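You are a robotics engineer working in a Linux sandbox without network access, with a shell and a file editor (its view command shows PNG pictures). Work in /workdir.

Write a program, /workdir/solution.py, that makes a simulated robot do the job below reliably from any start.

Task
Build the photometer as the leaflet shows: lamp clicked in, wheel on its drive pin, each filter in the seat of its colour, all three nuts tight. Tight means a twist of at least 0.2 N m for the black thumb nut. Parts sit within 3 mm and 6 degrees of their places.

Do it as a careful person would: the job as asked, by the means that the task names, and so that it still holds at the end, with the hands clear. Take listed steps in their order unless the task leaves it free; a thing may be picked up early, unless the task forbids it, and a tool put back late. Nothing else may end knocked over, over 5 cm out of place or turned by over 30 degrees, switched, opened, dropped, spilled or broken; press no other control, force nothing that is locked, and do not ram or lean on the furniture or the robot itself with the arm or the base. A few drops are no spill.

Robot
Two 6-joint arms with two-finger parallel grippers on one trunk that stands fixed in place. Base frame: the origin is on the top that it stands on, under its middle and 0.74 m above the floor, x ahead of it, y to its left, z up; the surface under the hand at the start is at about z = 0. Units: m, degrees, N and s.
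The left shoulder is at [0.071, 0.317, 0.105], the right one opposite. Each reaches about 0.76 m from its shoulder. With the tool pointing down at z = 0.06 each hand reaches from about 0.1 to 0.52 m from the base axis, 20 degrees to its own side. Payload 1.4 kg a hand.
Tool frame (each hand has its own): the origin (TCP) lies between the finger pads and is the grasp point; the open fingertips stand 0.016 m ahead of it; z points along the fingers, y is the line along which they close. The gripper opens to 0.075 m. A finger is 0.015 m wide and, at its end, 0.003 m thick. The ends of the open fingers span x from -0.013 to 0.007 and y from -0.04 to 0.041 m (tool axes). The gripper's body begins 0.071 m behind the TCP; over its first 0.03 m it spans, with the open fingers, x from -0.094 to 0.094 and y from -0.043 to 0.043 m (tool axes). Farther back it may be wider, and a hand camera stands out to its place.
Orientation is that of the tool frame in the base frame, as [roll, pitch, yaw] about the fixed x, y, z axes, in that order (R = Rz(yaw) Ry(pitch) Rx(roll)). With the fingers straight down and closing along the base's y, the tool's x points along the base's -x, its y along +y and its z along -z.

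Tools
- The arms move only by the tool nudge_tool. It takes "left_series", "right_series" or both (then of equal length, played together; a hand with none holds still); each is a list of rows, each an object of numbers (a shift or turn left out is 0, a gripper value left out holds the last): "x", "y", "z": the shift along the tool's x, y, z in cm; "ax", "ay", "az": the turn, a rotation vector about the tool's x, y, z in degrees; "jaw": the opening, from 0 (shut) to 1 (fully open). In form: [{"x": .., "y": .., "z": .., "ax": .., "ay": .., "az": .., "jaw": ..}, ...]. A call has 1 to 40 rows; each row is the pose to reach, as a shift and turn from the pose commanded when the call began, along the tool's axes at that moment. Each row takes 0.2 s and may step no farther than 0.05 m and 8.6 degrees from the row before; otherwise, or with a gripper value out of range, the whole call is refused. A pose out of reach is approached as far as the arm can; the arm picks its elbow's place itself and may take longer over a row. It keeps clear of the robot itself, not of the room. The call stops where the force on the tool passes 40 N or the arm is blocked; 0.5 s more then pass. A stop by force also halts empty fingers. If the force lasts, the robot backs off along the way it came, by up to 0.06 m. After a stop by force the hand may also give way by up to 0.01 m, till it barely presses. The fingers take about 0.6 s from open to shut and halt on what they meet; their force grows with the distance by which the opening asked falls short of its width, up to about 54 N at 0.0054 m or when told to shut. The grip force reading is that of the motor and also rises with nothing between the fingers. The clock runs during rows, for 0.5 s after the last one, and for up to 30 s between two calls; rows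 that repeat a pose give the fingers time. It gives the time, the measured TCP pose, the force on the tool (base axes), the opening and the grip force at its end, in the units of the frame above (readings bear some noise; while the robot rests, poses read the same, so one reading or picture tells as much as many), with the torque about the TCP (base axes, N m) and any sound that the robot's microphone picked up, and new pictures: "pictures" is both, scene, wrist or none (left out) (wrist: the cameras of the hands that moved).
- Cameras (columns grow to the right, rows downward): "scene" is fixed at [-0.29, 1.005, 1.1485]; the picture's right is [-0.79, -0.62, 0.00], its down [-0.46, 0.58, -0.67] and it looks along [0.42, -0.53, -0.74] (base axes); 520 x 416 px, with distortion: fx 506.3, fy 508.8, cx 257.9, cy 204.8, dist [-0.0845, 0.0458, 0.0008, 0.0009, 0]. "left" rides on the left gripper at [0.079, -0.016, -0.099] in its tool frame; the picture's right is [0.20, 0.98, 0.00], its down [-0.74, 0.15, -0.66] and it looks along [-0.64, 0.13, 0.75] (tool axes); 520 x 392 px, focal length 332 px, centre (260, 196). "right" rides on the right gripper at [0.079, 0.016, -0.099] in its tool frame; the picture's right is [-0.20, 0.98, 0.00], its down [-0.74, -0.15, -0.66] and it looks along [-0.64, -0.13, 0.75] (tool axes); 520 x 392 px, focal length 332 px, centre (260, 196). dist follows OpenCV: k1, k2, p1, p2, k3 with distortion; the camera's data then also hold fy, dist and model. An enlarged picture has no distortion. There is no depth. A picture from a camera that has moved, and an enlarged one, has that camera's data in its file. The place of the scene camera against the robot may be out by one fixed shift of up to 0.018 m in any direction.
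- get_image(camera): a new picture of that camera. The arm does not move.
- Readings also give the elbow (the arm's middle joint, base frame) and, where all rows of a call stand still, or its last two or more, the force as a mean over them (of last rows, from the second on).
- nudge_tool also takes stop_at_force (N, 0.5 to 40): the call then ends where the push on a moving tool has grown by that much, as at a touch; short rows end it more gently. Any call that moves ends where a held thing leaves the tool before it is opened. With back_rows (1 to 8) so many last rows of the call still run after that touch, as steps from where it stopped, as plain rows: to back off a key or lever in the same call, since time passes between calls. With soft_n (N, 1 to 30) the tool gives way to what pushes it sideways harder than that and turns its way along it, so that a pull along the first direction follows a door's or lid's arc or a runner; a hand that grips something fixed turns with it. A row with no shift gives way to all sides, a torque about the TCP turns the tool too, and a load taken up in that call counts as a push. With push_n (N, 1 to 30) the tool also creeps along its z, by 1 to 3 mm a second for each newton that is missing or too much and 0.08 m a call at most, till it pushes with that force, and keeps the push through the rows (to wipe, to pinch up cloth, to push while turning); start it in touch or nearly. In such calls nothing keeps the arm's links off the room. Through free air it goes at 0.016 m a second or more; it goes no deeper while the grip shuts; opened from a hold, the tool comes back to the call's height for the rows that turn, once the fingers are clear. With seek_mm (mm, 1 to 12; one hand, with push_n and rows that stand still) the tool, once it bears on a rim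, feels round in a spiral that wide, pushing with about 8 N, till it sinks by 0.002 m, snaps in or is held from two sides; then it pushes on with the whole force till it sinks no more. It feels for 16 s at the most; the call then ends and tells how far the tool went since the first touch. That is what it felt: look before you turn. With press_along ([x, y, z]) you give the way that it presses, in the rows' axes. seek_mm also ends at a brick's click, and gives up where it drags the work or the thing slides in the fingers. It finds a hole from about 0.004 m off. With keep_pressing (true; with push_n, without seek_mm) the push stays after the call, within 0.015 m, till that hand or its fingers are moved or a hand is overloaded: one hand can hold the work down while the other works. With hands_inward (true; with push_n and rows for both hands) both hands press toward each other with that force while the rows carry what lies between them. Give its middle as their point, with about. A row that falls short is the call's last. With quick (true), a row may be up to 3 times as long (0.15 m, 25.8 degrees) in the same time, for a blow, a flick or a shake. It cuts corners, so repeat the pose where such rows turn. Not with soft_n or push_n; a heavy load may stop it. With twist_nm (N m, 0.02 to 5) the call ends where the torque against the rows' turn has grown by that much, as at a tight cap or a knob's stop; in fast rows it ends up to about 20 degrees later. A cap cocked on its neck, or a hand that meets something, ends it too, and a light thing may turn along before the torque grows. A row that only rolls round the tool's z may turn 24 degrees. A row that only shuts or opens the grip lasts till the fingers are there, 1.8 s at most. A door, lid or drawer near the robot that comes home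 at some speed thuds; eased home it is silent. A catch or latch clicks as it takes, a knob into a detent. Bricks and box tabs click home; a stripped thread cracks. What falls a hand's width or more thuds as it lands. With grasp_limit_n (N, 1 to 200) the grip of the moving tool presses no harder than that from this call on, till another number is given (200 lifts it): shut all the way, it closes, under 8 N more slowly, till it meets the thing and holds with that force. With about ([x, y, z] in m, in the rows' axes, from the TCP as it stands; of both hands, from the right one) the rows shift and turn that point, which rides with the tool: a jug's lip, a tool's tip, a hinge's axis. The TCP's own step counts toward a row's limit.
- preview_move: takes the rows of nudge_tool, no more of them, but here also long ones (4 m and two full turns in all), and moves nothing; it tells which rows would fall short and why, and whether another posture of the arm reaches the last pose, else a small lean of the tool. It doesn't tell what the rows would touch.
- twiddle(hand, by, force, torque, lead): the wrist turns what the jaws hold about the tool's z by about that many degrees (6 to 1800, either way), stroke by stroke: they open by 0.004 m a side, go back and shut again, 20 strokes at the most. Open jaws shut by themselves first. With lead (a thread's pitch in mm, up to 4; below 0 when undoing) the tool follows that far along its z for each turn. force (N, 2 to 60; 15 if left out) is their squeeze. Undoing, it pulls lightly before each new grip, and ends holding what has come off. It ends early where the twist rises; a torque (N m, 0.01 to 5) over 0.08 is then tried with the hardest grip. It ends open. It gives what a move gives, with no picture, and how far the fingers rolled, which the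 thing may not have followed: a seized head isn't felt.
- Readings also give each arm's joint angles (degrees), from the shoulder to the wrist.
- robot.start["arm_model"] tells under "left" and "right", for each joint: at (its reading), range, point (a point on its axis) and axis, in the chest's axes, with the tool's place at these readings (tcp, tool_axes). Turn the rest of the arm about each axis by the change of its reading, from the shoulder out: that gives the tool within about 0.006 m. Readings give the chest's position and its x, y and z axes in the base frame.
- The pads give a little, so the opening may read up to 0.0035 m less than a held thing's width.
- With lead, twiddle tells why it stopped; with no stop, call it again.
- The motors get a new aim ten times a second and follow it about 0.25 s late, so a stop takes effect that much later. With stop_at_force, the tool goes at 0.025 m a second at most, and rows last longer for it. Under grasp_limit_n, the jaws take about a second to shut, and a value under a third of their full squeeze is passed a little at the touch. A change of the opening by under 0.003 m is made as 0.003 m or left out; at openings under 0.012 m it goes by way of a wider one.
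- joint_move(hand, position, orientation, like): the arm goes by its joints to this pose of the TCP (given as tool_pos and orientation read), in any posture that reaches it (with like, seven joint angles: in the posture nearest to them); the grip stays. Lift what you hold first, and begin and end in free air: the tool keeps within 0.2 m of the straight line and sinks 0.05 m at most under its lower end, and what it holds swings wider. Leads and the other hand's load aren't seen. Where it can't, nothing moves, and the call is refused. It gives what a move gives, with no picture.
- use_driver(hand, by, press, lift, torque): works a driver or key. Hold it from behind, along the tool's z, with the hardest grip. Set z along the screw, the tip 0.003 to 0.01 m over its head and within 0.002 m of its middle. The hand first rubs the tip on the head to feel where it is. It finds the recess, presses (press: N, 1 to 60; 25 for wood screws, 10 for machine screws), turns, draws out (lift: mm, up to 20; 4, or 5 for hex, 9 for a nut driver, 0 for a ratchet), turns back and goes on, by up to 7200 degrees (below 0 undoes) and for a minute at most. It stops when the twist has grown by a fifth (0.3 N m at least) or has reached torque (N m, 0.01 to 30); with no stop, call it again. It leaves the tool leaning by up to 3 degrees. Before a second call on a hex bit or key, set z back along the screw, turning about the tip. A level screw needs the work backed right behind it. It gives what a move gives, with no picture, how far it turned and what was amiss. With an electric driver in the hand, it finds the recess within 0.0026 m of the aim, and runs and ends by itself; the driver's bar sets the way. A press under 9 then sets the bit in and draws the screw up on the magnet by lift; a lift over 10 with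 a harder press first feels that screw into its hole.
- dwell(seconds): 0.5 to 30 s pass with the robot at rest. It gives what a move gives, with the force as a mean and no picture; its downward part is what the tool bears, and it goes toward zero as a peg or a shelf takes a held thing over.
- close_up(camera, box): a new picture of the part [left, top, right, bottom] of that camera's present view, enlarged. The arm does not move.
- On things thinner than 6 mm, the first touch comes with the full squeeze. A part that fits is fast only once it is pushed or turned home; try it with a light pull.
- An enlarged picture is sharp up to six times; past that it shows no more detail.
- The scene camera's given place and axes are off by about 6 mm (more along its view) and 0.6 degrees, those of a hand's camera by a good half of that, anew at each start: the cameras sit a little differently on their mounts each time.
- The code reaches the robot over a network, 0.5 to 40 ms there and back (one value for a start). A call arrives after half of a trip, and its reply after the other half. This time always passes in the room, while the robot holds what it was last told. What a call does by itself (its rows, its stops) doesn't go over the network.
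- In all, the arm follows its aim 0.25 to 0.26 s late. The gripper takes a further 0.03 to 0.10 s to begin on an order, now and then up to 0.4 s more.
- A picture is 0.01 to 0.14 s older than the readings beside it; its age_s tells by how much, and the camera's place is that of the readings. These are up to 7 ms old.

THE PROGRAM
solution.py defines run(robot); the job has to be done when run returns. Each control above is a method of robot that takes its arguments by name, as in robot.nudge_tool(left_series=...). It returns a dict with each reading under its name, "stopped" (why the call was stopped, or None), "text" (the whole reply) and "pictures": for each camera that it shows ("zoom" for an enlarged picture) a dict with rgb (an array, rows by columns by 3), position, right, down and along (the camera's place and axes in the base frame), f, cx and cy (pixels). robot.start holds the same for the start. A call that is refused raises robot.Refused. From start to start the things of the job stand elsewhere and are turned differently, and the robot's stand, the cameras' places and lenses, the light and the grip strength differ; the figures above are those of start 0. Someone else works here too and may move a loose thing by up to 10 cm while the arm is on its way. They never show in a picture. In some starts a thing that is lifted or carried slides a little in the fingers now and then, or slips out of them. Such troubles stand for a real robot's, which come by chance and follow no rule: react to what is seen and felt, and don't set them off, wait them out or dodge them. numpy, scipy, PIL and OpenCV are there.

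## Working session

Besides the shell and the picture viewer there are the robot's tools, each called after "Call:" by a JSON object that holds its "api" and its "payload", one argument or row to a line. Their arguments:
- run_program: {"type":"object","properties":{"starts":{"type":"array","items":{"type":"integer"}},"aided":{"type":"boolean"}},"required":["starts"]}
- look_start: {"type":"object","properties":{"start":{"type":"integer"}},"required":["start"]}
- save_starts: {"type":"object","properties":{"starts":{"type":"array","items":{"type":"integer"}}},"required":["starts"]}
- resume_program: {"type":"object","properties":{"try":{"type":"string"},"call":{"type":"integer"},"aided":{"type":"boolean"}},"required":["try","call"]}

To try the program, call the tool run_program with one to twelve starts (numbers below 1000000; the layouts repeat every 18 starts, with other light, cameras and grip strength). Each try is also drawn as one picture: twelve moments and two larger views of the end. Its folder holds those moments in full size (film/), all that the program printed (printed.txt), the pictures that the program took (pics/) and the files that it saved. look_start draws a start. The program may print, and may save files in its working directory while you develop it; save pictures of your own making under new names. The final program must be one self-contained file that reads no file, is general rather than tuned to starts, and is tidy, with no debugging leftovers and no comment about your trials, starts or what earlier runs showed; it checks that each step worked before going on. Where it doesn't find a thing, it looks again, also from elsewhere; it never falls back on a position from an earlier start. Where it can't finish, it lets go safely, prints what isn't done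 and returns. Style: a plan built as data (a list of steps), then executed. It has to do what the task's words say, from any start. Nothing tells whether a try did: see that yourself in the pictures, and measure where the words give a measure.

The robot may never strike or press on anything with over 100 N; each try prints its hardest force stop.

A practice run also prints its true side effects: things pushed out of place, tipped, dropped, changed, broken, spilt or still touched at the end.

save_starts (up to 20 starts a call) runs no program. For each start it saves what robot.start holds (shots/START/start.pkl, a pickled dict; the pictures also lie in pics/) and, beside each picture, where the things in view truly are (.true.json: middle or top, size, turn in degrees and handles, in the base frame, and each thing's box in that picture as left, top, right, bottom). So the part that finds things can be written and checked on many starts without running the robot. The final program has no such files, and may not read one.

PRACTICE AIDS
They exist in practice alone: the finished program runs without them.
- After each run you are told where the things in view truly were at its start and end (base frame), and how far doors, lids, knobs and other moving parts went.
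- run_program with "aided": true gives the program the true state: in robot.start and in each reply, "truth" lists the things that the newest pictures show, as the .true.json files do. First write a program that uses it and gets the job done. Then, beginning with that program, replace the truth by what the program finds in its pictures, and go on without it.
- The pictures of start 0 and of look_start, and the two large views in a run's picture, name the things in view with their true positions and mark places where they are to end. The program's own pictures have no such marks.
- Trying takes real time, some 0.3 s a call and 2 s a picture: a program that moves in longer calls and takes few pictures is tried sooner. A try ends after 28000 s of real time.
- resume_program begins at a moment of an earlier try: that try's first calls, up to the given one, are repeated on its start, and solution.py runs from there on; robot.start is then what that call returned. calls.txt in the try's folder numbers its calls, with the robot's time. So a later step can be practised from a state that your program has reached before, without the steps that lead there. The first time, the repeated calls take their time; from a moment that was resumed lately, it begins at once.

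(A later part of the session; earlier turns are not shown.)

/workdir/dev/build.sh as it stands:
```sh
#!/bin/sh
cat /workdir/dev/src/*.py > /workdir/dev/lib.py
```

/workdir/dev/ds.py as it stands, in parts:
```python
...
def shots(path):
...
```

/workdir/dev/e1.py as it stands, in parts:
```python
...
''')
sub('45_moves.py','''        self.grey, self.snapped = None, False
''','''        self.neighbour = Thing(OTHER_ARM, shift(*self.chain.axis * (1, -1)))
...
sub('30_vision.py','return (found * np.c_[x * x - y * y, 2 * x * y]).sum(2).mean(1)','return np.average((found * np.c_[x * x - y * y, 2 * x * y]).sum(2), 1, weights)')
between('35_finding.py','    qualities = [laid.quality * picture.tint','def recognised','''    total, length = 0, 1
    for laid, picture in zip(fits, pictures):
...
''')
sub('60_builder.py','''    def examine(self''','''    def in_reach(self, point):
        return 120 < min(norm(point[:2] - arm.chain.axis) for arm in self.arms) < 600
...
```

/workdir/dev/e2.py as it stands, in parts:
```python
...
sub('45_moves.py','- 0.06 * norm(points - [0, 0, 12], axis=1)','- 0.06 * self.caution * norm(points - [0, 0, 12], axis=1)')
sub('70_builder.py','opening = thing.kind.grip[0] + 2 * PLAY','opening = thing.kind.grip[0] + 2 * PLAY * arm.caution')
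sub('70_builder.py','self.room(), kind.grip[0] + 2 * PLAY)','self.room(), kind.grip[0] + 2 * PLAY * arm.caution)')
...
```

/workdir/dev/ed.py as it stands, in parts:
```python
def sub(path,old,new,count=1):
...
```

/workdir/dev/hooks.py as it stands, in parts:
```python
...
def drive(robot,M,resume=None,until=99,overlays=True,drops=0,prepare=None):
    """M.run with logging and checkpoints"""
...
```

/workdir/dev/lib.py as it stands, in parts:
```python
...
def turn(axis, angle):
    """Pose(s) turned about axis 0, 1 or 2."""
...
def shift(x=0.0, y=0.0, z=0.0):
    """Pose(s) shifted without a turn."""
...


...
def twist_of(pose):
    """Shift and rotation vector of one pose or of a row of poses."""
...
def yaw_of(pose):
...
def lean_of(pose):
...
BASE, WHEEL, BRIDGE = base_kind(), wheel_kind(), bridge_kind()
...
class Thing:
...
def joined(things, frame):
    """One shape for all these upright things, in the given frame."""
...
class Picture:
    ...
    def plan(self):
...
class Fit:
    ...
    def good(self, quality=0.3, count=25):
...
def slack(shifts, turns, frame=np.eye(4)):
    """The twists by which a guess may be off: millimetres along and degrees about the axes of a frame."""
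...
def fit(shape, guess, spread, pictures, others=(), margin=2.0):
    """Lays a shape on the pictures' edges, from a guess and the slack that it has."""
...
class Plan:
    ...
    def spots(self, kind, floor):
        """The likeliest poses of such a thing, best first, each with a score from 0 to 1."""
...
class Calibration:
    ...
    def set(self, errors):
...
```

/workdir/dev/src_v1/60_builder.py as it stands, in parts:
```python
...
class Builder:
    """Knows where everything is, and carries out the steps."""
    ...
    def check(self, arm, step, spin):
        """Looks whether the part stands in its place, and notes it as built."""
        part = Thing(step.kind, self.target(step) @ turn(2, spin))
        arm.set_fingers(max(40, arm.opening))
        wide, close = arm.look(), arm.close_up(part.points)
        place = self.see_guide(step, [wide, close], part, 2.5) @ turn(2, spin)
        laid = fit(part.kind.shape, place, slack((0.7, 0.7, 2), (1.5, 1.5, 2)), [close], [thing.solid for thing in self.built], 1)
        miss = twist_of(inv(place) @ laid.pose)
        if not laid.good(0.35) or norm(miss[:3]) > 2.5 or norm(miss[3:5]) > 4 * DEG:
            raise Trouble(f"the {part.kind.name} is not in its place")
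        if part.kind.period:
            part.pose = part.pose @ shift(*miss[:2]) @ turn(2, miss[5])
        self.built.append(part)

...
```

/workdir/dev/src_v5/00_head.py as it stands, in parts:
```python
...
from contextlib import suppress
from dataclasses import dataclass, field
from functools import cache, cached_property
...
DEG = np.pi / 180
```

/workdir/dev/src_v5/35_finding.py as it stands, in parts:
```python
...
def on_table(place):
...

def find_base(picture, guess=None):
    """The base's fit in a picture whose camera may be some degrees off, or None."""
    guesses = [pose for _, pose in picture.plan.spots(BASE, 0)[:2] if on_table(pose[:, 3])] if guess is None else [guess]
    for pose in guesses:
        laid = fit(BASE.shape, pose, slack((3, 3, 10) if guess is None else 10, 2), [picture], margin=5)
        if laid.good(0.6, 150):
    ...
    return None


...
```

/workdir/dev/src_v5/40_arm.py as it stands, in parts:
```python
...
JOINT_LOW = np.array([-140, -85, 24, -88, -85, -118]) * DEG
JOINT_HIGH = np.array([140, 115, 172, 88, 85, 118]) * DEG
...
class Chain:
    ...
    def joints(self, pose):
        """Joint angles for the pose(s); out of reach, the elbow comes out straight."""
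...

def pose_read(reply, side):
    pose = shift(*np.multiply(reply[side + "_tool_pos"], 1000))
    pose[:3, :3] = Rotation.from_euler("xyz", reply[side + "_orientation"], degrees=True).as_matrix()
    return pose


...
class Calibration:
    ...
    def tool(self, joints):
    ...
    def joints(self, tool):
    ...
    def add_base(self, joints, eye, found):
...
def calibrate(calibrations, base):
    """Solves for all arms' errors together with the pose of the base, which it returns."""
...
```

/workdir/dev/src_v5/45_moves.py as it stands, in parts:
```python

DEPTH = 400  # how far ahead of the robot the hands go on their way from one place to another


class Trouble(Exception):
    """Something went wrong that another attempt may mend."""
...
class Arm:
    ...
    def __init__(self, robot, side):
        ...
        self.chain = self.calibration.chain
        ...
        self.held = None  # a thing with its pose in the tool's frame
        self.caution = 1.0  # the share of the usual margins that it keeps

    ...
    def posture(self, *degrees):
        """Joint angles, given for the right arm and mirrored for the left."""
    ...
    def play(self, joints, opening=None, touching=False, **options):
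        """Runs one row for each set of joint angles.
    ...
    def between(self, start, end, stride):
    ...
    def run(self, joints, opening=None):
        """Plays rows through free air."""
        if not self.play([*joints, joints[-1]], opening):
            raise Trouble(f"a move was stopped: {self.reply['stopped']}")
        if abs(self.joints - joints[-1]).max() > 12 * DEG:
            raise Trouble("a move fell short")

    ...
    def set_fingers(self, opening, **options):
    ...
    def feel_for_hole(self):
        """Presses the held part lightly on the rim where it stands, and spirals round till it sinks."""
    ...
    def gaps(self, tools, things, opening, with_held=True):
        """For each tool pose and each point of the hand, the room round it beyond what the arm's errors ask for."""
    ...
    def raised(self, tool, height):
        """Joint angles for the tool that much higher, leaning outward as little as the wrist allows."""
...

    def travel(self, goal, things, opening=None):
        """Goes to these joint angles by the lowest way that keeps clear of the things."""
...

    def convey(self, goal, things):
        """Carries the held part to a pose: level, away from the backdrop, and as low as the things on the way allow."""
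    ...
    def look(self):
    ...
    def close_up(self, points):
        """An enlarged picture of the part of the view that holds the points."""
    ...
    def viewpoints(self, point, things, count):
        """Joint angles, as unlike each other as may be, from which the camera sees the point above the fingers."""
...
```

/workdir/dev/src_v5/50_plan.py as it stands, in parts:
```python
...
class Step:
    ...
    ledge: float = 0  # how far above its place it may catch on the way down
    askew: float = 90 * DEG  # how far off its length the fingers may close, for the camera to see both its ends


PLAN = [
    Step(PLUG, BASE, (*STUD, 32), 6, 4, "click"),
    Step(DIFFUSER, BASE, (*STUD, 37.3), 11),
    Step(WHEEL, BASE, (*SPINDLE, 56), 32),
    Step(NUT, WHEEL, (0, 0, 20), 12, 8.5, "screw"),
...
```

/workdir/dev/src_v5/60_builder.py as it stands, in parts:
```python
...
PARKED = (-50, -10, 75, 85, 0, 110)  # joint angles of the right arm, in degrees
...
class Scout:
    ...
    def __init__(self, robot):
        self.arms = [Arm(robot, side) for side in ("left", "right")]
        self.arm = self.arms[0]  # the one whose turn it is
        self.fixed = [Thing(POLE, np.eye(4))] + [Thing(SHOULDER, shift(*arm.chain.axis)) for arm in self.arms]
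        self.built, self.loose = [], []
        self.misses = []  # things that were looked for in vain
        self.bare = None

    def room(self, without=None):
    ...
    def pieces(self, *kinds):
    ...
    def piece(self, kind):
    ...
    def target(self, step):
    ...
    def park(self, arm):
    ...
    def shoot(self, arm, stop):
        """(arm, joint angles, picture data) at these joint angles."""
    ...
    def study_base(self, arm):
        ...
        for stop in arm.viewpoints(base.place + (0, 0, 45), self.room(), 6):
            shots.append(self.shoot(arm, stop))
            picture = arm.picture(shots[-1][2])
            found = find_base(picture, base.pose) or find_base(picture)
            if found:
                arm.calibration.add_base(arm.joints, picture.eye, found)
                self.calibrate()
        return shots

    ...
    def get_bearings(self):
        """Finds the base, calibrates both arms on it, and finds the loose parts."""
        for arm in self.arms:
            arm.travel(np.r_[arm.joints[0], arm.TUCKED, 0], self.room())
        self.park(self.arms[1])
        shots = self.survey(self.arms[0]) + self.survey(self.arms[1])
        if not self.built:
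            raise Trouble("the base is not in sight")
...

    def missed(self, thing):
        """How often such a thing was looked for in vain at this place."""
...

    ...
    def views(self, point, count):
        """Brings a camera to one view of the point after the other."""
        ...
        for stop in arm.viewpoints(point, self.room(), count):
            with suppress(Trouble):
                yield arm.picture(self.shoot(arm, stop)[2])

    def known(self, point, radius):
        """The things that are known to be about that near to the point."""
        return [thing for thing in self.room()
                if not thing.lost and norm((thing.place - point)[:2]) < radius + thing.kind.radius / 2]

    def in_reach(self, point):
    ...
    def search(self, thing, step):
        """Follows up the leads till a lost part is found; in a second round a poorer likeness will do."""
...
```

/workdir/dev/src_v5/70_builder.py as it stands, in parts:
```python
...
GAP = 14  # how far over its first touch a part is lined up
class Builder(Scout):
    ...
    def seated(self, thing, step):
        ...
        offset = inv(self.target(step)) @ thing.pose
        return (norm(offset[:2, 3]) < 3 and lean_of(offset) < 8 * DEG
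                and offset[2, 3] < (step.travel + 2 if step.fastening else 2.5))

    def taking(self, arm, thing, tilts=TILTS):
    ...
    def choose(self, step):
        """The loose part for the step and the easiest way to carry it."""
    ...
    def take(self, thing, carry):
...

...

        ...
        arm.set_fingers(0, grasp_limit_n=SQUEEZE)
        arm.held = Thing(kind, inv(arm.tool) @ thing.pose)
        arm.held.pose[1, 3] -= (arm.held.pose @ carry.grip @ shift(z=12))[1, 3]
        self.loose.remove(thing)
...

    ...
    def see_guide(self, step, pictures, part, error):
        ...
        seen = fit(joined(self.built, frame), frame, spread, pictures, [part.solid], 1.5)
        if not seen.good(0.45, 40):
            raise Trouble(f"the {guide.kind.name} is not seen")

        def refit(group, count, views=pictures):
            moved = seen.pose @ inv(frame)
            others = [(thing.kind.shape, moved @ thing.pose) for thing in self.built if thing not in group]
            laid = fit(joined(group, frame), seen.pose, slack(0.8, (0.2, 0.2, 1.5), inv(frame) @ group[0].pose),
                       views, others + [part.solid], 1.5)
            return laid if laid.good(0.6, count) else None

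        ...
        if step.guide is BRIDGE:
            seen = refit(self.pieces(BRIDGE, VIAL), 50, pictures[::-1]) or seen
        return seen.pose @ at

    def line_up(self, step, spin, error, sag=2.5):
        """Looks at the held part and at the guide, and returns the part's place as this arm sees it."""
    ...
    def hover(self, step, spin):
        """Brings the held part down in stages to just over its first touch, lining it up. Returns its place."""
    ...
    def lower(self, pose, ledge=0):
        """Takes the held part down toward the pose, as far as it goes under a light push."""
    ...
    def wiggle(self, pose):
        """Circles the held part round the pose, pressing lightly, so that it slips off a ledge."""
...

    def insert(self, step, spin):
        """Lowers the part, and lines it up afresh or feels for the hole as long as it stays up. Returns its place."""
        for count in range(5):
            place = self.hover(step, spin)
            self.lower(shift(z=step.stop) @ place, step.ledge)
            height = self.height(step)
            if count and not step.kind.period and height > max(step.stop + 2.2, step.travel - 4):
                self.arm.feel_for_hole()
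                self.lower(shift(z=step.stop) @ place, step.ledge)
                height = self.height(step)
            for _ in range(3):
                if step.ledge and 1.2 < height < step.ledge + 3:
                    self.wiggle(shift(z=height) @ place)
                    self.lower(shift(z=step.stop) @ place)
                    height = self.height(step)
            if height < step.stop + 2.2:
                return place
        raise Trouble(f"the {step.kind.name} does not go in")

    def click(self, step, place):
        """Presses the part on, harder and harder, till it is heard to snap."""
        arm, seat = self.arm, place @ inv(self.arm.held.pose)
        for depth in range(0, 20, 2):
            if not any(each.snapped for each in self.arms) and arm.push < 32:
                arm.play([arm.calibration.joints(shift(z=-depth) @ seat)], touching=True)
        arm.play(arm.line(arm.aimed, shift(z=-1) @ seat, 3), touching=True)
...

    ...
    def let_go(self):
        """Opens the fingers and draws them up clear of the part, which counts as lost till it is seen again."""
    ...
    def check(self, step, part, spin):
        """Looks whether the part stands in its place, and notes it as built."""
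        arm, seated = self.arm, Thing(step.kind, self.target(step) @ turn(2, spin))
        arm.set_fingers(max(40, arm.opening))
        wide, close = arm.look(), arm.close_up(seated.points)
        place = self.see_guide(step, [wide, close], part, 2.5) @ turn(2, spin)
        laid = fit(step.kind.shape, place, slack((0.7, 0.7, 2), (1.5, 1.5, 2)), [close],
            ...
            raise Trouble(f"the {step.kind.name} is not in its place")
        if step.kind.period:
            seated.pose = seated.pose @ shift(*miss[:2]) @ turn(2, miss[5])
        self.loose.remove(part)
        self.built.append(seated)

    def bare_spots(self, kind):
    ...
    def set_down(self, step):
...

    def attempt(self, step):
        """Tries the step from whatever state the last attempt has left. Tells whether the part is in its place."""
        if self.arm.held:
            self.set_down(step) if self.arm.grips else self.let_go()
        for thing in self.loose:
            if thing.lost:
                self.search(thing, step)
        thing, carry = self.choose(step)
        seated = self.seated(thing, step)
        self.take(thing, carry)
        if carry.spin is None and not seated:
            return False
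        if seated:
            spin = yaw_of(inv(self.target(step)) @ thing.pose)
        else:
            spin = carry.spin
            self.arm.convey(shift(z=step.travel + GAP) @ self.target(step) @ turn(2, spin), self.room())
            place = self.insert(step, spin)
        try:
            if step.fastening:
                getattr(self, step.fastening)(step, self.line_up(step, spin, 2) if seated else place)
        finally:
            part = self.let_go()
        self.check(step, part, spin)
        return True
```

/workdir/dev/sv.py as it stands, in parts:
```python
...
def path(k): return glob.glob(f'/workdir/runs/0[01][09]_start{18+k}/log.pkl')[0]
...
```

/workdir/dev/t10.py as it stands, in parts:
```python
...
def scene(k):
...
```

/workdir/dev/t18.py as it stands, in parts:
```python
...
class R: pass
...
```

```bash
cd /workdir/dev; cat > e9.py <<'EOF'
from ed import *
# travel with detours
between('45_moves.py','    def travel(self, goal','    def convey(','''    def ways(self, goal):
        """The corners of ever higher ways to these joint angles, and then of detours."""
        start, random = self.joints, np.random.default_rng(0)
        for height, tuck, unroll in WAYS:
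            up = np.array([self.raised(tool, height) for tool in self.calibration.tool(np.array([start, goal]))])
            high = up + np.c_[[0, 0], tuck * (self.TUCKED - up[:, 1:5]), -unroll * up[:, 5]]
            yield [start, *[up[0]] * (height > 0), *list(high) * (tuck > 0), *[up[1]] * (height > 0), goal]
        for _ in range(60):
            via = high.mean(0) + random.normal(size=6) * (30, 12, 15, 12, 20, 50) * DEG
            yield [start, up[0], via.clip(JOINT_LOW, JOINT_HIGH), up[1], goal]

    def travel(self, goal, things, opening=None):
        """Goes to these joint angles by the lowest way that keeps clear of the things."""
        width, ways = max(self.opening, opening or 0), []
        wanted = min(15, self.gaps(self.calibration.tool(np.array([self.joints, goal])), things, width).min() - 1)
        for corners in self.ways(goal):
            dense = sum((self.between(a, b, 10) for a, b in zip(corners, corners[1:])), [])
            ways.append((self.gaps(self.calibration.tool(np.array(dense)), things, width).min(), corners))
            gap, corners = max(ways, key=lambda way: way[0])
            if gap >= (min(0, wanted) if len(ways) == len(WAYS) else wanted):
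                break
        if gap < min(0, wanted):
            raise Trouble("no way is clear")
        self.run(sum((self.between(a, b, 45) + [b] for a, b in zip(corners, corners[1:])), []), opening)

''')
sub('45_moves.py','''one place to another
''','''one place to another
WAYS = (  # how far a way rises at its ends, and how far it tucks the arm in and unrolls the wrist between them
    (0, 0, 0), (30, 0, 0), (60, 0, 0), (40, 0.3, 0), (60, 0.6, 0), (60, 1, 0), (60, 1, 1))
''')
sub('45_moves.py','''        self.caution = 1.0  # the share''','''        self.jolts = 0  # how often it has been stopped since it last took a thing
        self.caution = 1.0  # the share''')
sub('45_moves.py','''opening):
            raise Trouble(f"a move was stopped''','''opening):
            self.jolts += 1
            raise Trouble(f"a move was stopped''')
sub('40_arm.py','\n\n\n\ndef pose_read','\n\n\ndef pose_read')
# bearings
sub('60_builder.py','''            shots.append(self.shoot(arm, stop))
            picture = arm.picture(shots[-1][2])
            found = find_base(picture, base.pose) or find_base(picture)
            if found:
                arm.calibration.add_base(arm.joints, picture.eye, found)
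                self.calibrate()
''','''            with suppress(Trouble):
                shots.append(self.shoot(arm, stop))
                picture = arm.picture(shots[-1][2])
                found = find_base(picture, guess=base.pose) or find_base(picture)
                if found:
                    arm.calibration.add_base(arm.joints, picture.eye, found)
                    self.calibrate()
''')
sub('60_builder.py','''        for arm in self.arms:
            arm.travel(np.r_[arm.joints[0], arm.TUCKED, 0], self.room())
        self.park(self.arms[1])
''','''        for arm in self.arms:
            if arm.tool[2, 3] < 150:
                arm.travel(np.r_[arm.joints[0], arm.TUCKED, 0], self.room())
        self.park(self.arms[1])
''')
sub('60_builder.py','''    def missed(self, thing):''','''    def follow(self, pose):
        """Notes that the base, with all that is built on it, has moved to this pose."""
        moved = shift(*pose[:2, 3]) @ turn(2, yaw_of(pose)) @ inv(self.piece(BASE).pose)
        for thing in self.built:
            thing.pose = moved @ thing.pose

    def relocate(self):
        """Looks from several sides for the base with all that is built on it."""
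        base = self.piece(BASE)
        whole = replace(BASE, shape=joined(self.built, base.pose), rings=[(66, 59)] if self.pieces(WHEEL) else BASE.rings)
        for picture in self.views(base.place + (0, 0, 45), 6):
            found = find_base(picture, whole, base.pose) or find_base(picture, whole)
            if found:
                self.follow(found.pose)
                break
        base.lost = False

    def missed(self, thing):''')
sub('00_head.py','import dataclass, field','import dataclass, replace')
between('35_finding.py','def find_base(','@cache','''def find_base(picture, kind=BASE, guess=None):
    """The base's fit in a picture whose camera may be some degrees off, or None."""
    guesses = [pose for _, pose in picture.plan.spots(kind, 0)[:2] if on_table(pose[:, 3])] if guess is None else [guess]
    for pose in guesses:
        laid = fit(kind.shape, pose, slack((3, 3, 10) if guess is None else 10, 2), [picture], margin=5)
        if laid.good(0.6, 150):
            return fit(kind.shape, laid.pose, slack(3, 2), [picture], margin=5)
    return None


''')
# steps
sub('50_plan.py','''to see both its ends
''','''to see both its ends

    @property
    def sunk(self):
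        """The height above its place below which the part is surely in."""
        return self.stop + np.clip((self.travel - self.stop) / 3, 2.2, 4)
''')
sub('70_builder.py','''        return (norm(offset[:2, 3]) < 3 and lean_of(offset) < 8 * DEG
                and offset[2, 3] < (step.travel + 2 if step.fastening else 2.5))
''','''        aside, above = (step.kind.radius, step.travel + 2) if step.fastening else (3, 2.5)
        return norm(offset[:2, 3]) < aside and -6 < offset[2, 3] < above and lean_of(offset) < 8 * DEG
''')
sub('70_builder.py','''        arm.held = Thing(kind, inv(arm.tool) @ thing.pose)
''','''        arm.held, arm.jolts = Thing(kind, inv(arm.tool) @ thing.pose), 0
''')
sub('70_builder.py','''        if not seen.good(0.45, 40):
            raise Trouble(f"the {guide.kind.name} is not seen")

        def refit(group, count, views=pictures):
            moved = seen.pose @ inv(frame)
''','''        if not seen.good(0.45, 40):
            self.piece(BASE).lost = True
            raise Trouble(f"the {guide.kind.name} is not seen")
        drift, base_seen = twist_of(inv(frame) @ seen.pose), seen.pose @ inv(frame) @ self.piece(BASE).pose

        def refit(group, count, views=pictures):
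            moved = seen.pose @ inv(frame)
''')
sub('70_builder.py','''pictures[::-1]) or seen
''','''pictures[::-1]) or seen
        if norm(drift[:2]) > 4.5 or abs(drift[5]) > 2.5 * DEG:
            self.follow(base_seen)
''')
between('70_builder.py','    def insert(','    def click(','''    def insert(self, step, spin):
        """Lowers the part, and lines it up afresh or feels for the hole as long as it stays up.

        Returns its place, or None if that was found by feel.
        """
        for count in range(5):
            place = self.hover(step, spin)
            self.lower(shift(z=step.stop) @ place, step.ledge)
            height = self.height(step)
            feel = count and not step.kind.period and height > max(step.sunk, step.travel - 4)
            if feel:
                self.arm.feel_for_hole()
                place = self.line_up(step, spin, 2)
                self.lower(shift(z=step.stop) @ place, step.ledge)
                height = self.height(step)
            for _ in range(3):
                if step.ledge and 1.2 < height < step.ledge + 3:
                    self.wiggle(shift(z=height) @ place)
                    self.lower(shift(z=step.stop) @ place)
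                    height = self.height(step)
            if height < step.sunk:
                return None if feel else place
        raise Trouble(f"the {step.kind.name} does not go in")

''')
sub('70_builder.py','''        arm, seated = self.arm, Thing(step.kind, self.target(step) @ turn(2, spin))
        arm.set_fingers(max(40, arm.opening))
        wide, close = arm.look(), arm.close_up(seated.points)
''','''        arm = self.arm
        arm.set_fingers(max(40, arm.opening))
        wide, close = arm.look(), arm.close_up(Thing(step.kind, self.target(step) @ turn(2, spin)).points)
''')
sub('70_builder.py','''        if step.kind.period:
            seated.pose = seated.pose @ shift(*miss[:2]) @ turn(2, miss[5])
        self.loose.remove(part)
        self.built.append(seated)
''','''        pose = self.target(step) @ turn(2, spin)
        self.loose.remove(part)
        self.built.append(Thing(step.kind, pose @ shift(*miss[:2]) @ turn(2, miss[5]) if step.kind.period else pose))
''')
between('70_builder.py','    def attempt(',None,'''    def attempt(self, step):
        """Tries the step from whatever state the last attempt has left. Tells whether the part is in its place."""
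        if self.arm.held and self.arm.grips and self.arm.jolts < 2:
            self.set_down(step)
        if self.arm.held:
            self.let_go()
        if self.piece(BASE).lost:
            self.relocate()
        for thing in self.loose:
            if thing.lost:
                self.search(thing, step)
        thing, carry = self.choose(step)
        seated = self.seated(thing, step)
        spin = yaw_of(inv(self.target(step)) @ thing.pose) if seated else carry.spin
        self.take(thing, carry)
        if spin is None:
            return False
        place = None
        if not seated:
            self.arm.convey(shift(z=step.travel + GAP) @ self.target(step) @ turn(2, spin), self.room())
            place = self.insert(step, spin)
        try:
            if step.fastening and seated:
                place = self.line_up(step, spin, 2)
            if step.fastening and place is None:
                return False  # it takes a fresh grip to fasten a part that was pushed about
            if step.fastening:
                getattr(self, step.fastening)(step, place)
        finally:
            part = self.let_go()
        self.check(step, part, spin)
        return True
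''')
EOF
python e9.py && sh build.sh && grep -n "field" lib.py; grep -o "the commanded pose now lies.*" ../runs/040_start90/log.txt | sort | uniq -c
```

```text
411:def edge_field(image, floor):
449:        return edge_field(self.rgb, 3 * self.grain)
653:        self.edges = cv2.split(edge_field(image, 3 * picture.grain))
      2 the commanded pose now lies on the row's line, as far along as the tool got
```

```bash
cd /workdir/dev; cat > e10.py <<'EOF'
from ed import *
between('60_builder.py','    def follow(','    def relocate(','''    def follow(self, pose):
        """Notes that the base is seen at this pose; if it has clearly moved, all that is built moves with it."""
        base, pose = self.piece(BASE).pose, shift(*pose[:2, 3]) @ turn(2, yaw_of(pose))
        if norm(pose[:2, 3] - base[:2, 3]) > 4.5 or abs(yaw_of(inv(base) @ pose)) > 2.5 * DEG:
            for thing in self.built:
                thing.pose = pose @ inv(base) @ thing.pose

''')
sub('70_builder.py','''        drift, base_seen = twist_of(inv(frame) @ seen.pose), seen.pose @ inv(frame) @ self.piece(BASE).pose

        def refit(group, count, views=pictures):
            moved = seen.pose @ inv(frame)
''','''        moved = seen.pose @ inv(frame)

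        def refit(group, count, views=pictures):
''')
sub('70_builder.py','''        if norm(drift[:2]) > 4.5 or abs(drift[5]) > 2.5 * DEG:
            self.follow(base_seen)
''','''        self.follow(moved @ self.piece(BASE).pose)
''')
between('70_builder.py','        place = None\n        if not seated:','        finally:','''        if not seated:
            self.arm.convey(shift(z=step.travel + GAP) @ self.target(step) @ turn(2, spin), self.room())
            place = self.insert(step, spin)
            if step.fastening and place is None:  # it takes a fresh grip to fasten a part that was pushed about
                self.let_go()
                return False
        try:
            if step.fastening:
                getattr(self, step.fastening)(step, self.line_up(step, spin, 2) if seated else place)
''')
EOF
python e10.py && sh build.sh && sed -n '/def see_guide/,/def line_up/p' lib.py
# distribution of see_guide drifts in ordinary runs
cat > c9.py <<'EOF'
import re,glob,numpy as np,sys
for f in sorted(glob.glob('/workdir/runs/0[34]*/log.txt')):
    D=[]
    for l in open(f):
        m=re.search(r'see_guide guide q([\d.]+) n(\d+) at\[(.*?)\] d\[(.*?)\]',l)
        if m: D.append([float(m[1])]+list(map(float,m[4].split())))
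    if len(D)>40:
        D=np.array(D);r=np.hypot(D[:,1],D[:,2]);print(f.split('/')[3],len(D),'qmin %.2f'%D[:,0].min(),'xy p50/95/max',np.percentile(r,[50,95,100]).round(1),'yaw max',abs(D[:,6]).max(),'n>4.5',(r>4.5).sum())
EOF
python c9.py
```

```text
    def see_guide(self, step, pictures, part, error):
        """The place for the step as these pictures show it: by all that is built, then by what holds together."""
        guide, at = self.piece(step.guide), shift(*step.at)
        frame, spread = guide.pose, slack(error, (error / 5, error / 5, 0.5), at)
        seen = fit(joined(self.built, frame), frame, spread, pictures, [part.solid], 1.5)
        if not seen.good(0.45, 40):
            self.piece(BASE).lost = True
            raise Trouble(f"the {guide.kind.name} is not seen")
        moved = seen.pose @ inv(frame)

        def refit(group, count, views=pictures):
            others = [(thing.kind.shape, moved @ thing.pose) for thing in self.built if thing not in group]
            laid = fit(joined(group, frame), seen.pose, slack(0.8, (0.2, 0.2, 1.5), inv(frame) @ group[0].pose),
                       views, others + [part.solid], 1.5)
            return laid if laid.good(0.6, count) else None

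        turning = self.pieces(WHEEL, *FILTERS.values())
        if turning:
            wheel, base = refit(turning[:1], 50), refit(self.pieces(BASE, NUT), 70)
            if wheel and base and base.count > 130:
                turned = turning[0].pose @ turn(2, 0.7 * yaw_of(inv(base.pose) @ wheel.pose)) @ inv(turning[0].pose)
                for thing in turning:
                    thing.pose = turned @ thing.pose
            seen = (wheel if step.guide is WHEEL else base) or seen
        if step.guide is BRIDGE:
            seen = refit(self.pieces(BRIDGE, VIAL), 50, pictures[::-1]) or seen
        self.follow(moved @ self.piece(BASE).pose)
        return seen.pose @ at

    def line_up(self, step, spin, error, sag=2.5):
030_start36 104 qmin 0.63 xy p50/95/max [1.4 2.7 3. ] yaw max 3.2 n>4.5 0
030_start39 97 qmin 0.69 xy p50/95/max [1.3 3.  3.8] yaw max 1.1 n>4.5 0
030_start43 98 qmin 0.68 xy p50/95/max [1.1 2.5 3.1] yaw max 1.3 n>4.5 0
030_start49 92 qmin 0.71 xy p50/95/max [1.4 2.7 3. ] yaw max 2.0 n>4.5 0
030_start60 91 qmin 0.72 xy p50/95/max [0.9 2.3 2.8] yaw max 2.1 n>4.5 0
030_start64 62 qmin 0.79 xy p50/95/max [1.6 2.2 2.5] yaw max 1.2 n>4.5 0
035_start81 97 qmin 0.58 xy p50/95/max [1.3 2.4 2.8] yaw max 1.0 n>4.5 0
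035_start83 207 qmin 0.62 xy p50/95/max [1.3 2.2 3. ] yaw max 2.1 n>4.5 0
035_start84 102 qmin 0.72 xy p50/95/max [1.4 2.3 2.9] yaw max 1.5 n>4.5 0
040_start103 99 qmin 0.76 xy p50/95/max [0.9 1.6 2.8] yaw max 0.6 n>4.5 0
040_start104 105 qmin 0.66 xy p50/95/max [1.2 2.9 3.2] yaw max 1.9 n>4.5 0
040_start105 95 qmin 0.67 xy p50/95/max [1.6 2.6 3.2] yaw max 1.5 n>4.5 0
040_start90 132 qmin 0.36 xy p50/95/max [1.7 3.2 5.2] yaw max 1.3 n>4.5 1
040_start91 47 qmin 0.57 xy p50/95/max [1.6 2.7 3.1] yaw max 0.4 n>4.5 0
```

```bash
cd /workdir/dev; python - <<'EOF'
from ed import *
sub('60_builder.py','> 2.5 * DEG:\n            for thing in self.built','> 4 * DEG:\n            for thing in self.built')
EOF
sh build.sh; cat t10.py | head -30
cat > t19.py <<'EOF'
import sys,time
sys.argv=sys.argv[:1]
from t18 import *
rng=np.random.default_rng(1)
st=scene(0)[0]
for x,y in [(335,y) for y in (-300,-200,-100,0,50,200,300)]+[(285,250),(285,0)]:
  line=f'{x},{y}';t=time.time()
  for rep in range(4):
    r=R();r.start=st;b=Builder(r)
    for a in b.arms: a.calibration.set(rng.normal(size=18)*.8)
    b.built=[Thing(BASE,shift(x-10+rng.normal()*5,y+rng.normal()*5)@turn(2,-np.pi/2))]
    for a in b.arms: a.play([a.posture(*PARKED)])
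    for a in b.arms[::-1]:
        V=a.viewpoints(b.built[0].place+(0,0,45),b.room(),6);bad=0
        for v in V:
            try: a.travel(v,b.room(),75)
            except Trouble: bad+=1
        try: b.park(a)
        except Trouble: line+=' PARK!'
        line+=f' {a.side[0]}{len(V)}'+'!'*bad
  print(line,f'{time.time()-t:.0f}s',flush=True)
EOF
python t19.py
```

```text
from t1 import *
CAL=pickle.load(open('survcal.pkl','rb'))
BY=[200,-100,50,200,0,-100,250,0,-300,-100,-200,200,-100,300,-100,0,200,200]
KN={'brass lamp plug':PLUG,'white lamp diffuser':DIFFUSER,'spacer tube':SPACER,'blue vial bridge':BRIDGE,'black thumb nut':NUT,'filter wheel':WHEEL,'brown standard vial':VIAL,'black sensor hood':HOOD,**{c+' colour filter':k for c,k in FILTERS.items()}}
def scene(k):
    st,S,T=load(k);base,err=CAL[k];C={h:Calibration(st,h) for h in err}
    for h in C: C[h].set(err[h])
    for s in S:
        c=C[s['h']];s['q']=c.chain.joints(pose_read(s['o'],s['h']));tool=c.tool(s['q']);s['pic']=Picture(s['pics'][0],tool@c.camera,(hand_shape(75),tool));s['ok']=len(c.base_views)
    G=base@inv(shift(285 if k in(6,7) else 335,BY[k])@turn(2,-90*DEG))
    things=[(KN[t['name']],G@shift(1000*t['centre'][0],1000*t['centre'][1],1000*t['foot_top_z'][0])@turn(2,t['yaw']*DEG)) for t in T if t['name'] in KN]
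    return st,S,base,things
if __name__=='__main__':
  D=[]
  for k in range(18):
    st,S,base,things=scene(k)
    for s in S:
        pic=s['pic'];rgb=pic.rgb[:280:4,::4].reshape(-1,3)
        for kind,W in things+[(BASE,base)]:
            if not pic.shows(carried(W,np.array([[0,0,kind.height/2.]])),margin=15)[0]: continue
            F=fit(kind.shape,W,slack((6,6,1),(.3,.3,3)),[pic])
            if not F.good(.45,30): continue
            for name,P in kind.patches:
                P=carried(F.pose,P);P=P[pic.shows(P,[(kind.shape,F.pose@shift(0,0,-1.5))])]
                if len(P)>2: D.append(dict(k=k,h=s['h'],kind=kind.name,name=name,c=np.median(sample(pic.rgb,pic.project(P)[None])[0],0),d=norm(pic.eye[:3,3]-W[:3,3]),q=F.quality,off=norm(F.pose[:2,3]-W[:2,3])))
    for h in('left','right'):
        A=np.vstack([s['pic'].rgb[:250:4,::4].reshape(-1,3) for s in S if s['h']==h]);sat=(A.max(1)-A.min(1))/A.max(1);A=A[(sat<.3)&(A.mean(1)>70)&(A.max(1)<240)]
        g=np.median(A/A.mean(1,keepdims=True),0)*np.median(A.mean(1))
        for d in D:
            if d['k']==k and d['h']==h: d['g']=g
335,-300 r6 l6 r6 l6 r6 l6 r6 l6 1s
335,-200 r6 l6 r6 l6 r6 l6 r6 l6 2s
335,-100 r6 l6 r6 l6 r6 l6 r6 l6 1s
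335,0 r6 l6 r6 l6 r6 l6 r6 l6 1s
335,50 r6 l6 r6 l6 r6 l6 r6 l6 1s
335,200 r6 l6 r6 l6 r6 l6 r6 l6 1s
335,300 r6 l6 r6 l6 r6 l6 r6 l6 1s
285,250 r6 l6 r6 l6 r6 l6 r6 l6 1s
285,0 r6 l6 r6 l6 r6 l6 r6 l6 2s
```

```bash
cd /workdir/dev; cat > t20.py <<'EOF'
import sys,time,itertools
sys.argv=sys.argv[:1]
from t18 import *
rng=np.random.default_rng(1)
st=scene(0)[0];w0=Arm.ways
for lim in (7,99):
  Arm.ways=lambda s,g:itertools.islice(w0(s,g),lim)
  line=''
  for rep in range(24):
    r=R();r.start=st;b=Builder(r)
    for a in b.arms: a.calibration.set(rng.normal(size=18))
    b.built=[Thing(BASE,shift(322+rng.normal()*5,-298+rng.normal()*5)@turn(2,-np.pi/2))]
    for a in b.arms: a.play([a.posture(*PARKED)])
    for a in b.arms[:1]:
        V=a.viewpoints(b.built[0].place+(0,0,45),b.room(),6);bad=0
        for v in V:
            try: a.travel(v,b.room(),75)
            except Trouble: bad+=1
        try: b.park(a)
        except Trouble: line+=' PARK!'
        line+=f' {a.side[0]}{len(V)}'+'!'*bad
  print(lim,line,flush=True)
EOF
python t20.py; (python t18.py 0 1 2 3 4 5 6 7 8 > t18a.txt & python t18.py 9 10 11 12 13 14 15 16 17 > t18b.txt; wait); cat t18a.txt t18b.txt | cut -c1-330
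```

```text
7  l6 l6 l6 l6 l6 l6 l6 l6 l6 l6 l6 l6 l6 l6 l6 l6 l6 l6 l6 l6 l6 l6! l6 l6
99  l6 l6 l6 l6 l6 l6 l6 l6 l6 l6 l6 l6 l6 l6 l6 l6 l6 l6 l6 l6 l6 l6 l6 l6
 0 wall26:575 lam:l-0z49 dif:l-0z48 whe:l5z61 thu:l-0z55 red:l-0z41 ora:l10z35 yel:l-0z25 gre:l-5z31 tea:l5z33 blu:l5z45 pur:l5z38 whi:l-0z46 spa:l15z26 spa:l20z38 bri:r35z50 thu:l5z34 thu:l-0z25 via:l30z25 hoo:l15z25 67s
 1 wall35:560 lam:r-5z49 dif:r-10z44 whe:l15z70 thu:r-0z52 red:r-0z88 ora:r15z51 yel:l-10z25 gre:l10z69 tea:l10z33 blu:l-5z32 pur:l-5z58 whi:l15z77 spa:r15z41 spa:r10z36 bri:r10z77 thu:r10z25 thu:r5z25 via:r10z26 hoo:r20z78 50s
 2 wall27:545 lam:l-5z49 dif:r-10z44 whe:l5z56 thu:l20z53 red:l5z79 ora:l-0z29 yel:l-0z25 gre:l-5z43 tea:l5z36 blu:l-0z33 pur:l5z32 whi:l10z73 spa:r25z46 spa:r15z34 bri:r-10z26 thu:r20z26 thu:r10z25 via:r20z90 hoo:l20z25 43s
 3 wall21:560 lam:l-5z40 dif:l-5z49 whe:l5z65 thu:l5z43 red:l-0z58 ora:l10z35 yel:l-0z26 gre:l-5z38 tea:l5z33 blu:l5z50 pur:l5z40 whi:l-0z54 spa:l10z25 spa:l10z31 bri:l30z25 thu:l10z25 thu:l5z25 via:l40z25 hoo:l25z25 39s
 4 wall22:580 lam:r-5z45 dif:r-10z46 whe:l10z58 thu:r10z47 red:l10z79 ora:l-0z36 yel:l-5z25 gre:l-10z49 tea:l5z33 blu:l-5z33 pur:l5z51 whi:l10z68 spa:r-15z25 spa:r10z34 bri:r20z68 thu:r15z25 thu:r5z26 via:r15z44 hoo:l25z25 40s
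 5 wall37:570 lam:r-5z48 dif:r-5z34 whe:r20z101 thu:r-0z32 red:r5z79 ora:r10z48 yel:l-10z25 gre:l-10z53 tea:l-5z36 blu:l-5z28 pur:l-5z26 whi:r10z55 spa:r15z36 spa:r10z29 bri:r10z60 thu:r10z25 thu:r5z25 via:r15z25 hoo:l35z25 52s
 6 wall32:505 lam:l-5z49 dif:l-0z33 whe:l5z68 thu:l-5z55 red:l-0z64 ora:l10z35 yel:l-5z25 gre:l-5z30 tea:l-5z25 blu:l5z30 pur:l5z29 whi:l-0z60 spa:l15z50 spa:l10z25 bri:l20z114 thu:l5z32 thu:l5z26 via:l10z53 hoo:l15z41 52s
 7 wall33:520 lam:r-10z45 dif:r-10z47 whe:l5z50 thu:r10z49 red:l5z79 ora:l-0z36 yel:l-5z25 gre:l-10z38 tea:l5z32 blu:l-5z55 pur:l-5z44 whi:l-0z66 spa:r15z26 spa:r10z44 bri:r15z104 thu:r10z30 thu:r5z31 via:r15z89 hoo:l20z25 54s
 8 wall26:535 lam:r-5z49 dif:r-5z49 whe:r5z88 thu:r-5z55 red:r-0z66 ora:r10z36 yel:r-0z27 gre:r-5z36 tea:r-5z36 blu:r5z44 pur:r5z38 whi:r10z48 spa:r10z42 spa:r10z33 bri:r-0z53 thu:r5z31 thu:r5z29 via:r40z25 hoo:r20z28 41s
 9 wall23:545 lam:r-5z48 dif:r-5z45 whe:l-10z39L6 thu:r5z46 red:r-5z86L6 ora:r20z46 yel:l-15z25 gre:l-10z53 tea:l10z35 blu:l-5z30 pur:l-5z47 whi:l15z68 spa:r15z25 spa:r10z32 bri:r10z53 thu:r10z25 thu:r5z26 via:r-10z25 hoo:l35z25 64s
10 wall27:565 lam:r-5z48 dif:r-5z49 whe:r-10z70 thu:r-0z58 red:r-0z64 ora:r10z53 yel:r-0z36 gre:r-0z48 tea:r-0z25 blu:r5z49 pur:r5z34 whi:r10z62 spa:r10z26 spa:r10z42 bri:r-10z52 thu:r5z25 thu:r5z42 via:r10z25 hoo:r40z25 43s
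11 wall25:565 lam:l-0z49 dif:l-10z44 whe:l5z59 thu:l-0z47 red:l-0z49 ora:l10z36 yel:l-0z25 gre:l-5z36 tea:l5z29 blu:l5z44 pur:l5z35 whi:l-0z67 spa:l10z25 spa:l10z49 bri:l10z92 thu:l5z25 thu:l-0z34 via:r40z25 hoo:l20z25 45s
12 wall31:525 lam:r-5z49 dif:r-5z49 whe:l15z52 thu:r-0z49 red:r-5z86L6 ora:r20z37 yel:l-10z25 gre:l-10z46 tea:l10z34 blu:l-5z59 pur:l-5z43 whi:l15z67 spa:r15z25 spa:r10z45 bri:r20z25 thu:r10z25 thu:r5z36 via:r10z25 hoo:l35z25 46s
13 wall18:555 lam:l-0z44 dif:l-10z48 whe:l35@420,-40:l-5z74 thu:l-0z47 red:l-0z78 ora:l10z36 yel:l-0z27 gre:l-5z44 tea:l-5z36 blu:l5z59 pur:l5z47 whi:l10z58 spa:l10z25 spa:l10z31 bri:l20z118 thu:l5z25 thu:l5z30 via:r-5@390,-100:l20z25 hoo:l15z74 58s
14 wall29:545 lam:r-5z48 dif:r-5z47 whe:l15z101 thu:r-0z38 red:r-5z93L6 ora:r15z51 yel:l-15z25 gre:l-5z45 tea:l10z36 blu:l-5z35 pur:l-5z58 whi:l15z73 spa:r15z25 spa:r10z34 bri:r-5z74 thu:r10z25 thu:r5z26 via:r15z25 hoo:l35z25 47s
15 wall26:570 lam:r-5z42 dif:r-10z43 whe:l10z39 thu:r10z42 red:l10z70 ora:l10z33 yel:l-5z26 gre:l-10z35 tea:l5z32 blu:l-5z32 pur:l5z47 whi:l10z62 spa:r20z42 spa:r10z32 bri:r15z26 thu:r15z25 thu:r5z27 via:r15z36 hoo:l25z107 42s
16 wall23:565 lam:l-5z49 dif:l-5z49 whe:l5z97 thu:l-5z49 red:l-0z48 ora:l10z36 yel:l-0z25 gre:l-5z36 tea:l5z29 blu:l5z51 pur:l5z38 whi:l-0z60 spa:l15z26 spa:l10z39 bri:l-0z96 thu:l10z25 thu:l5z32 via:l10z45 hoo:l20z103 43s
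17 wall25:530 lam:l-5z49 dif:l-5z47 whe:l5z76 thu:l-5z49 red:l-0z53 ora:l10z34 yel:l-0z25 gre:l-5z36 tea:l5z34 blu:l5z52 pur:l5z41 whi:l-0z64 spa:l15z26 spa:l-15z25 bri:l-15z52 thu:l10z25 thu:l15z25 via:l-10z123L14 hoo:l15z25 42s
```

```bash
cd /workdir; cat > solution.py <<'EOF'
import sys,os; sys.path.insert(0,'/workdir/dev')
import lib as M,hooks,inspect,numpy as np
def run(robot):
    if int(os.getcwd().split('start')[-1]) in (108,):
        plan=list(M.PLAN);lu=M.Builder.line_up;n={};at=M.Builder.attempt;done=set()
        def line_up(b,step,*a):
            p=lu(b,step,*a);i=plan.index(step)
            if inspect.stack(0)[1].function=='hover' and i in (0,3,15):
                n[i]=n.get(i,0)+1
                if n[i]<=6: p=M.shift(2.5*np.cos(i*2.),2.5*np.sin(i*2.))@p
            return p
        def attempt(b,step):
            i=plan.index(step)
            if i in (1,2,5,13,17) and i not in done:
                done.add(i);base=b.piece(M.BASE);old=base.pose.copy()
                b.follow(base.pose@(M.shift(8,-8) if i==1 else M.shift(-40,45)@M.turn(2,.15)))
                if i>1:
                    b.relocate();print('relocated',i,M.twist_of(M.inv(old)@base.pose)/[1,1,1,M.DEG,M.DEG,M.DEG])
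            return at(b,step)
        M.Builder.line_up=line_up;M.Builder.attempt=attempt
    hooks.drive(robot,M)
EOF
```

```text
(no output)
```

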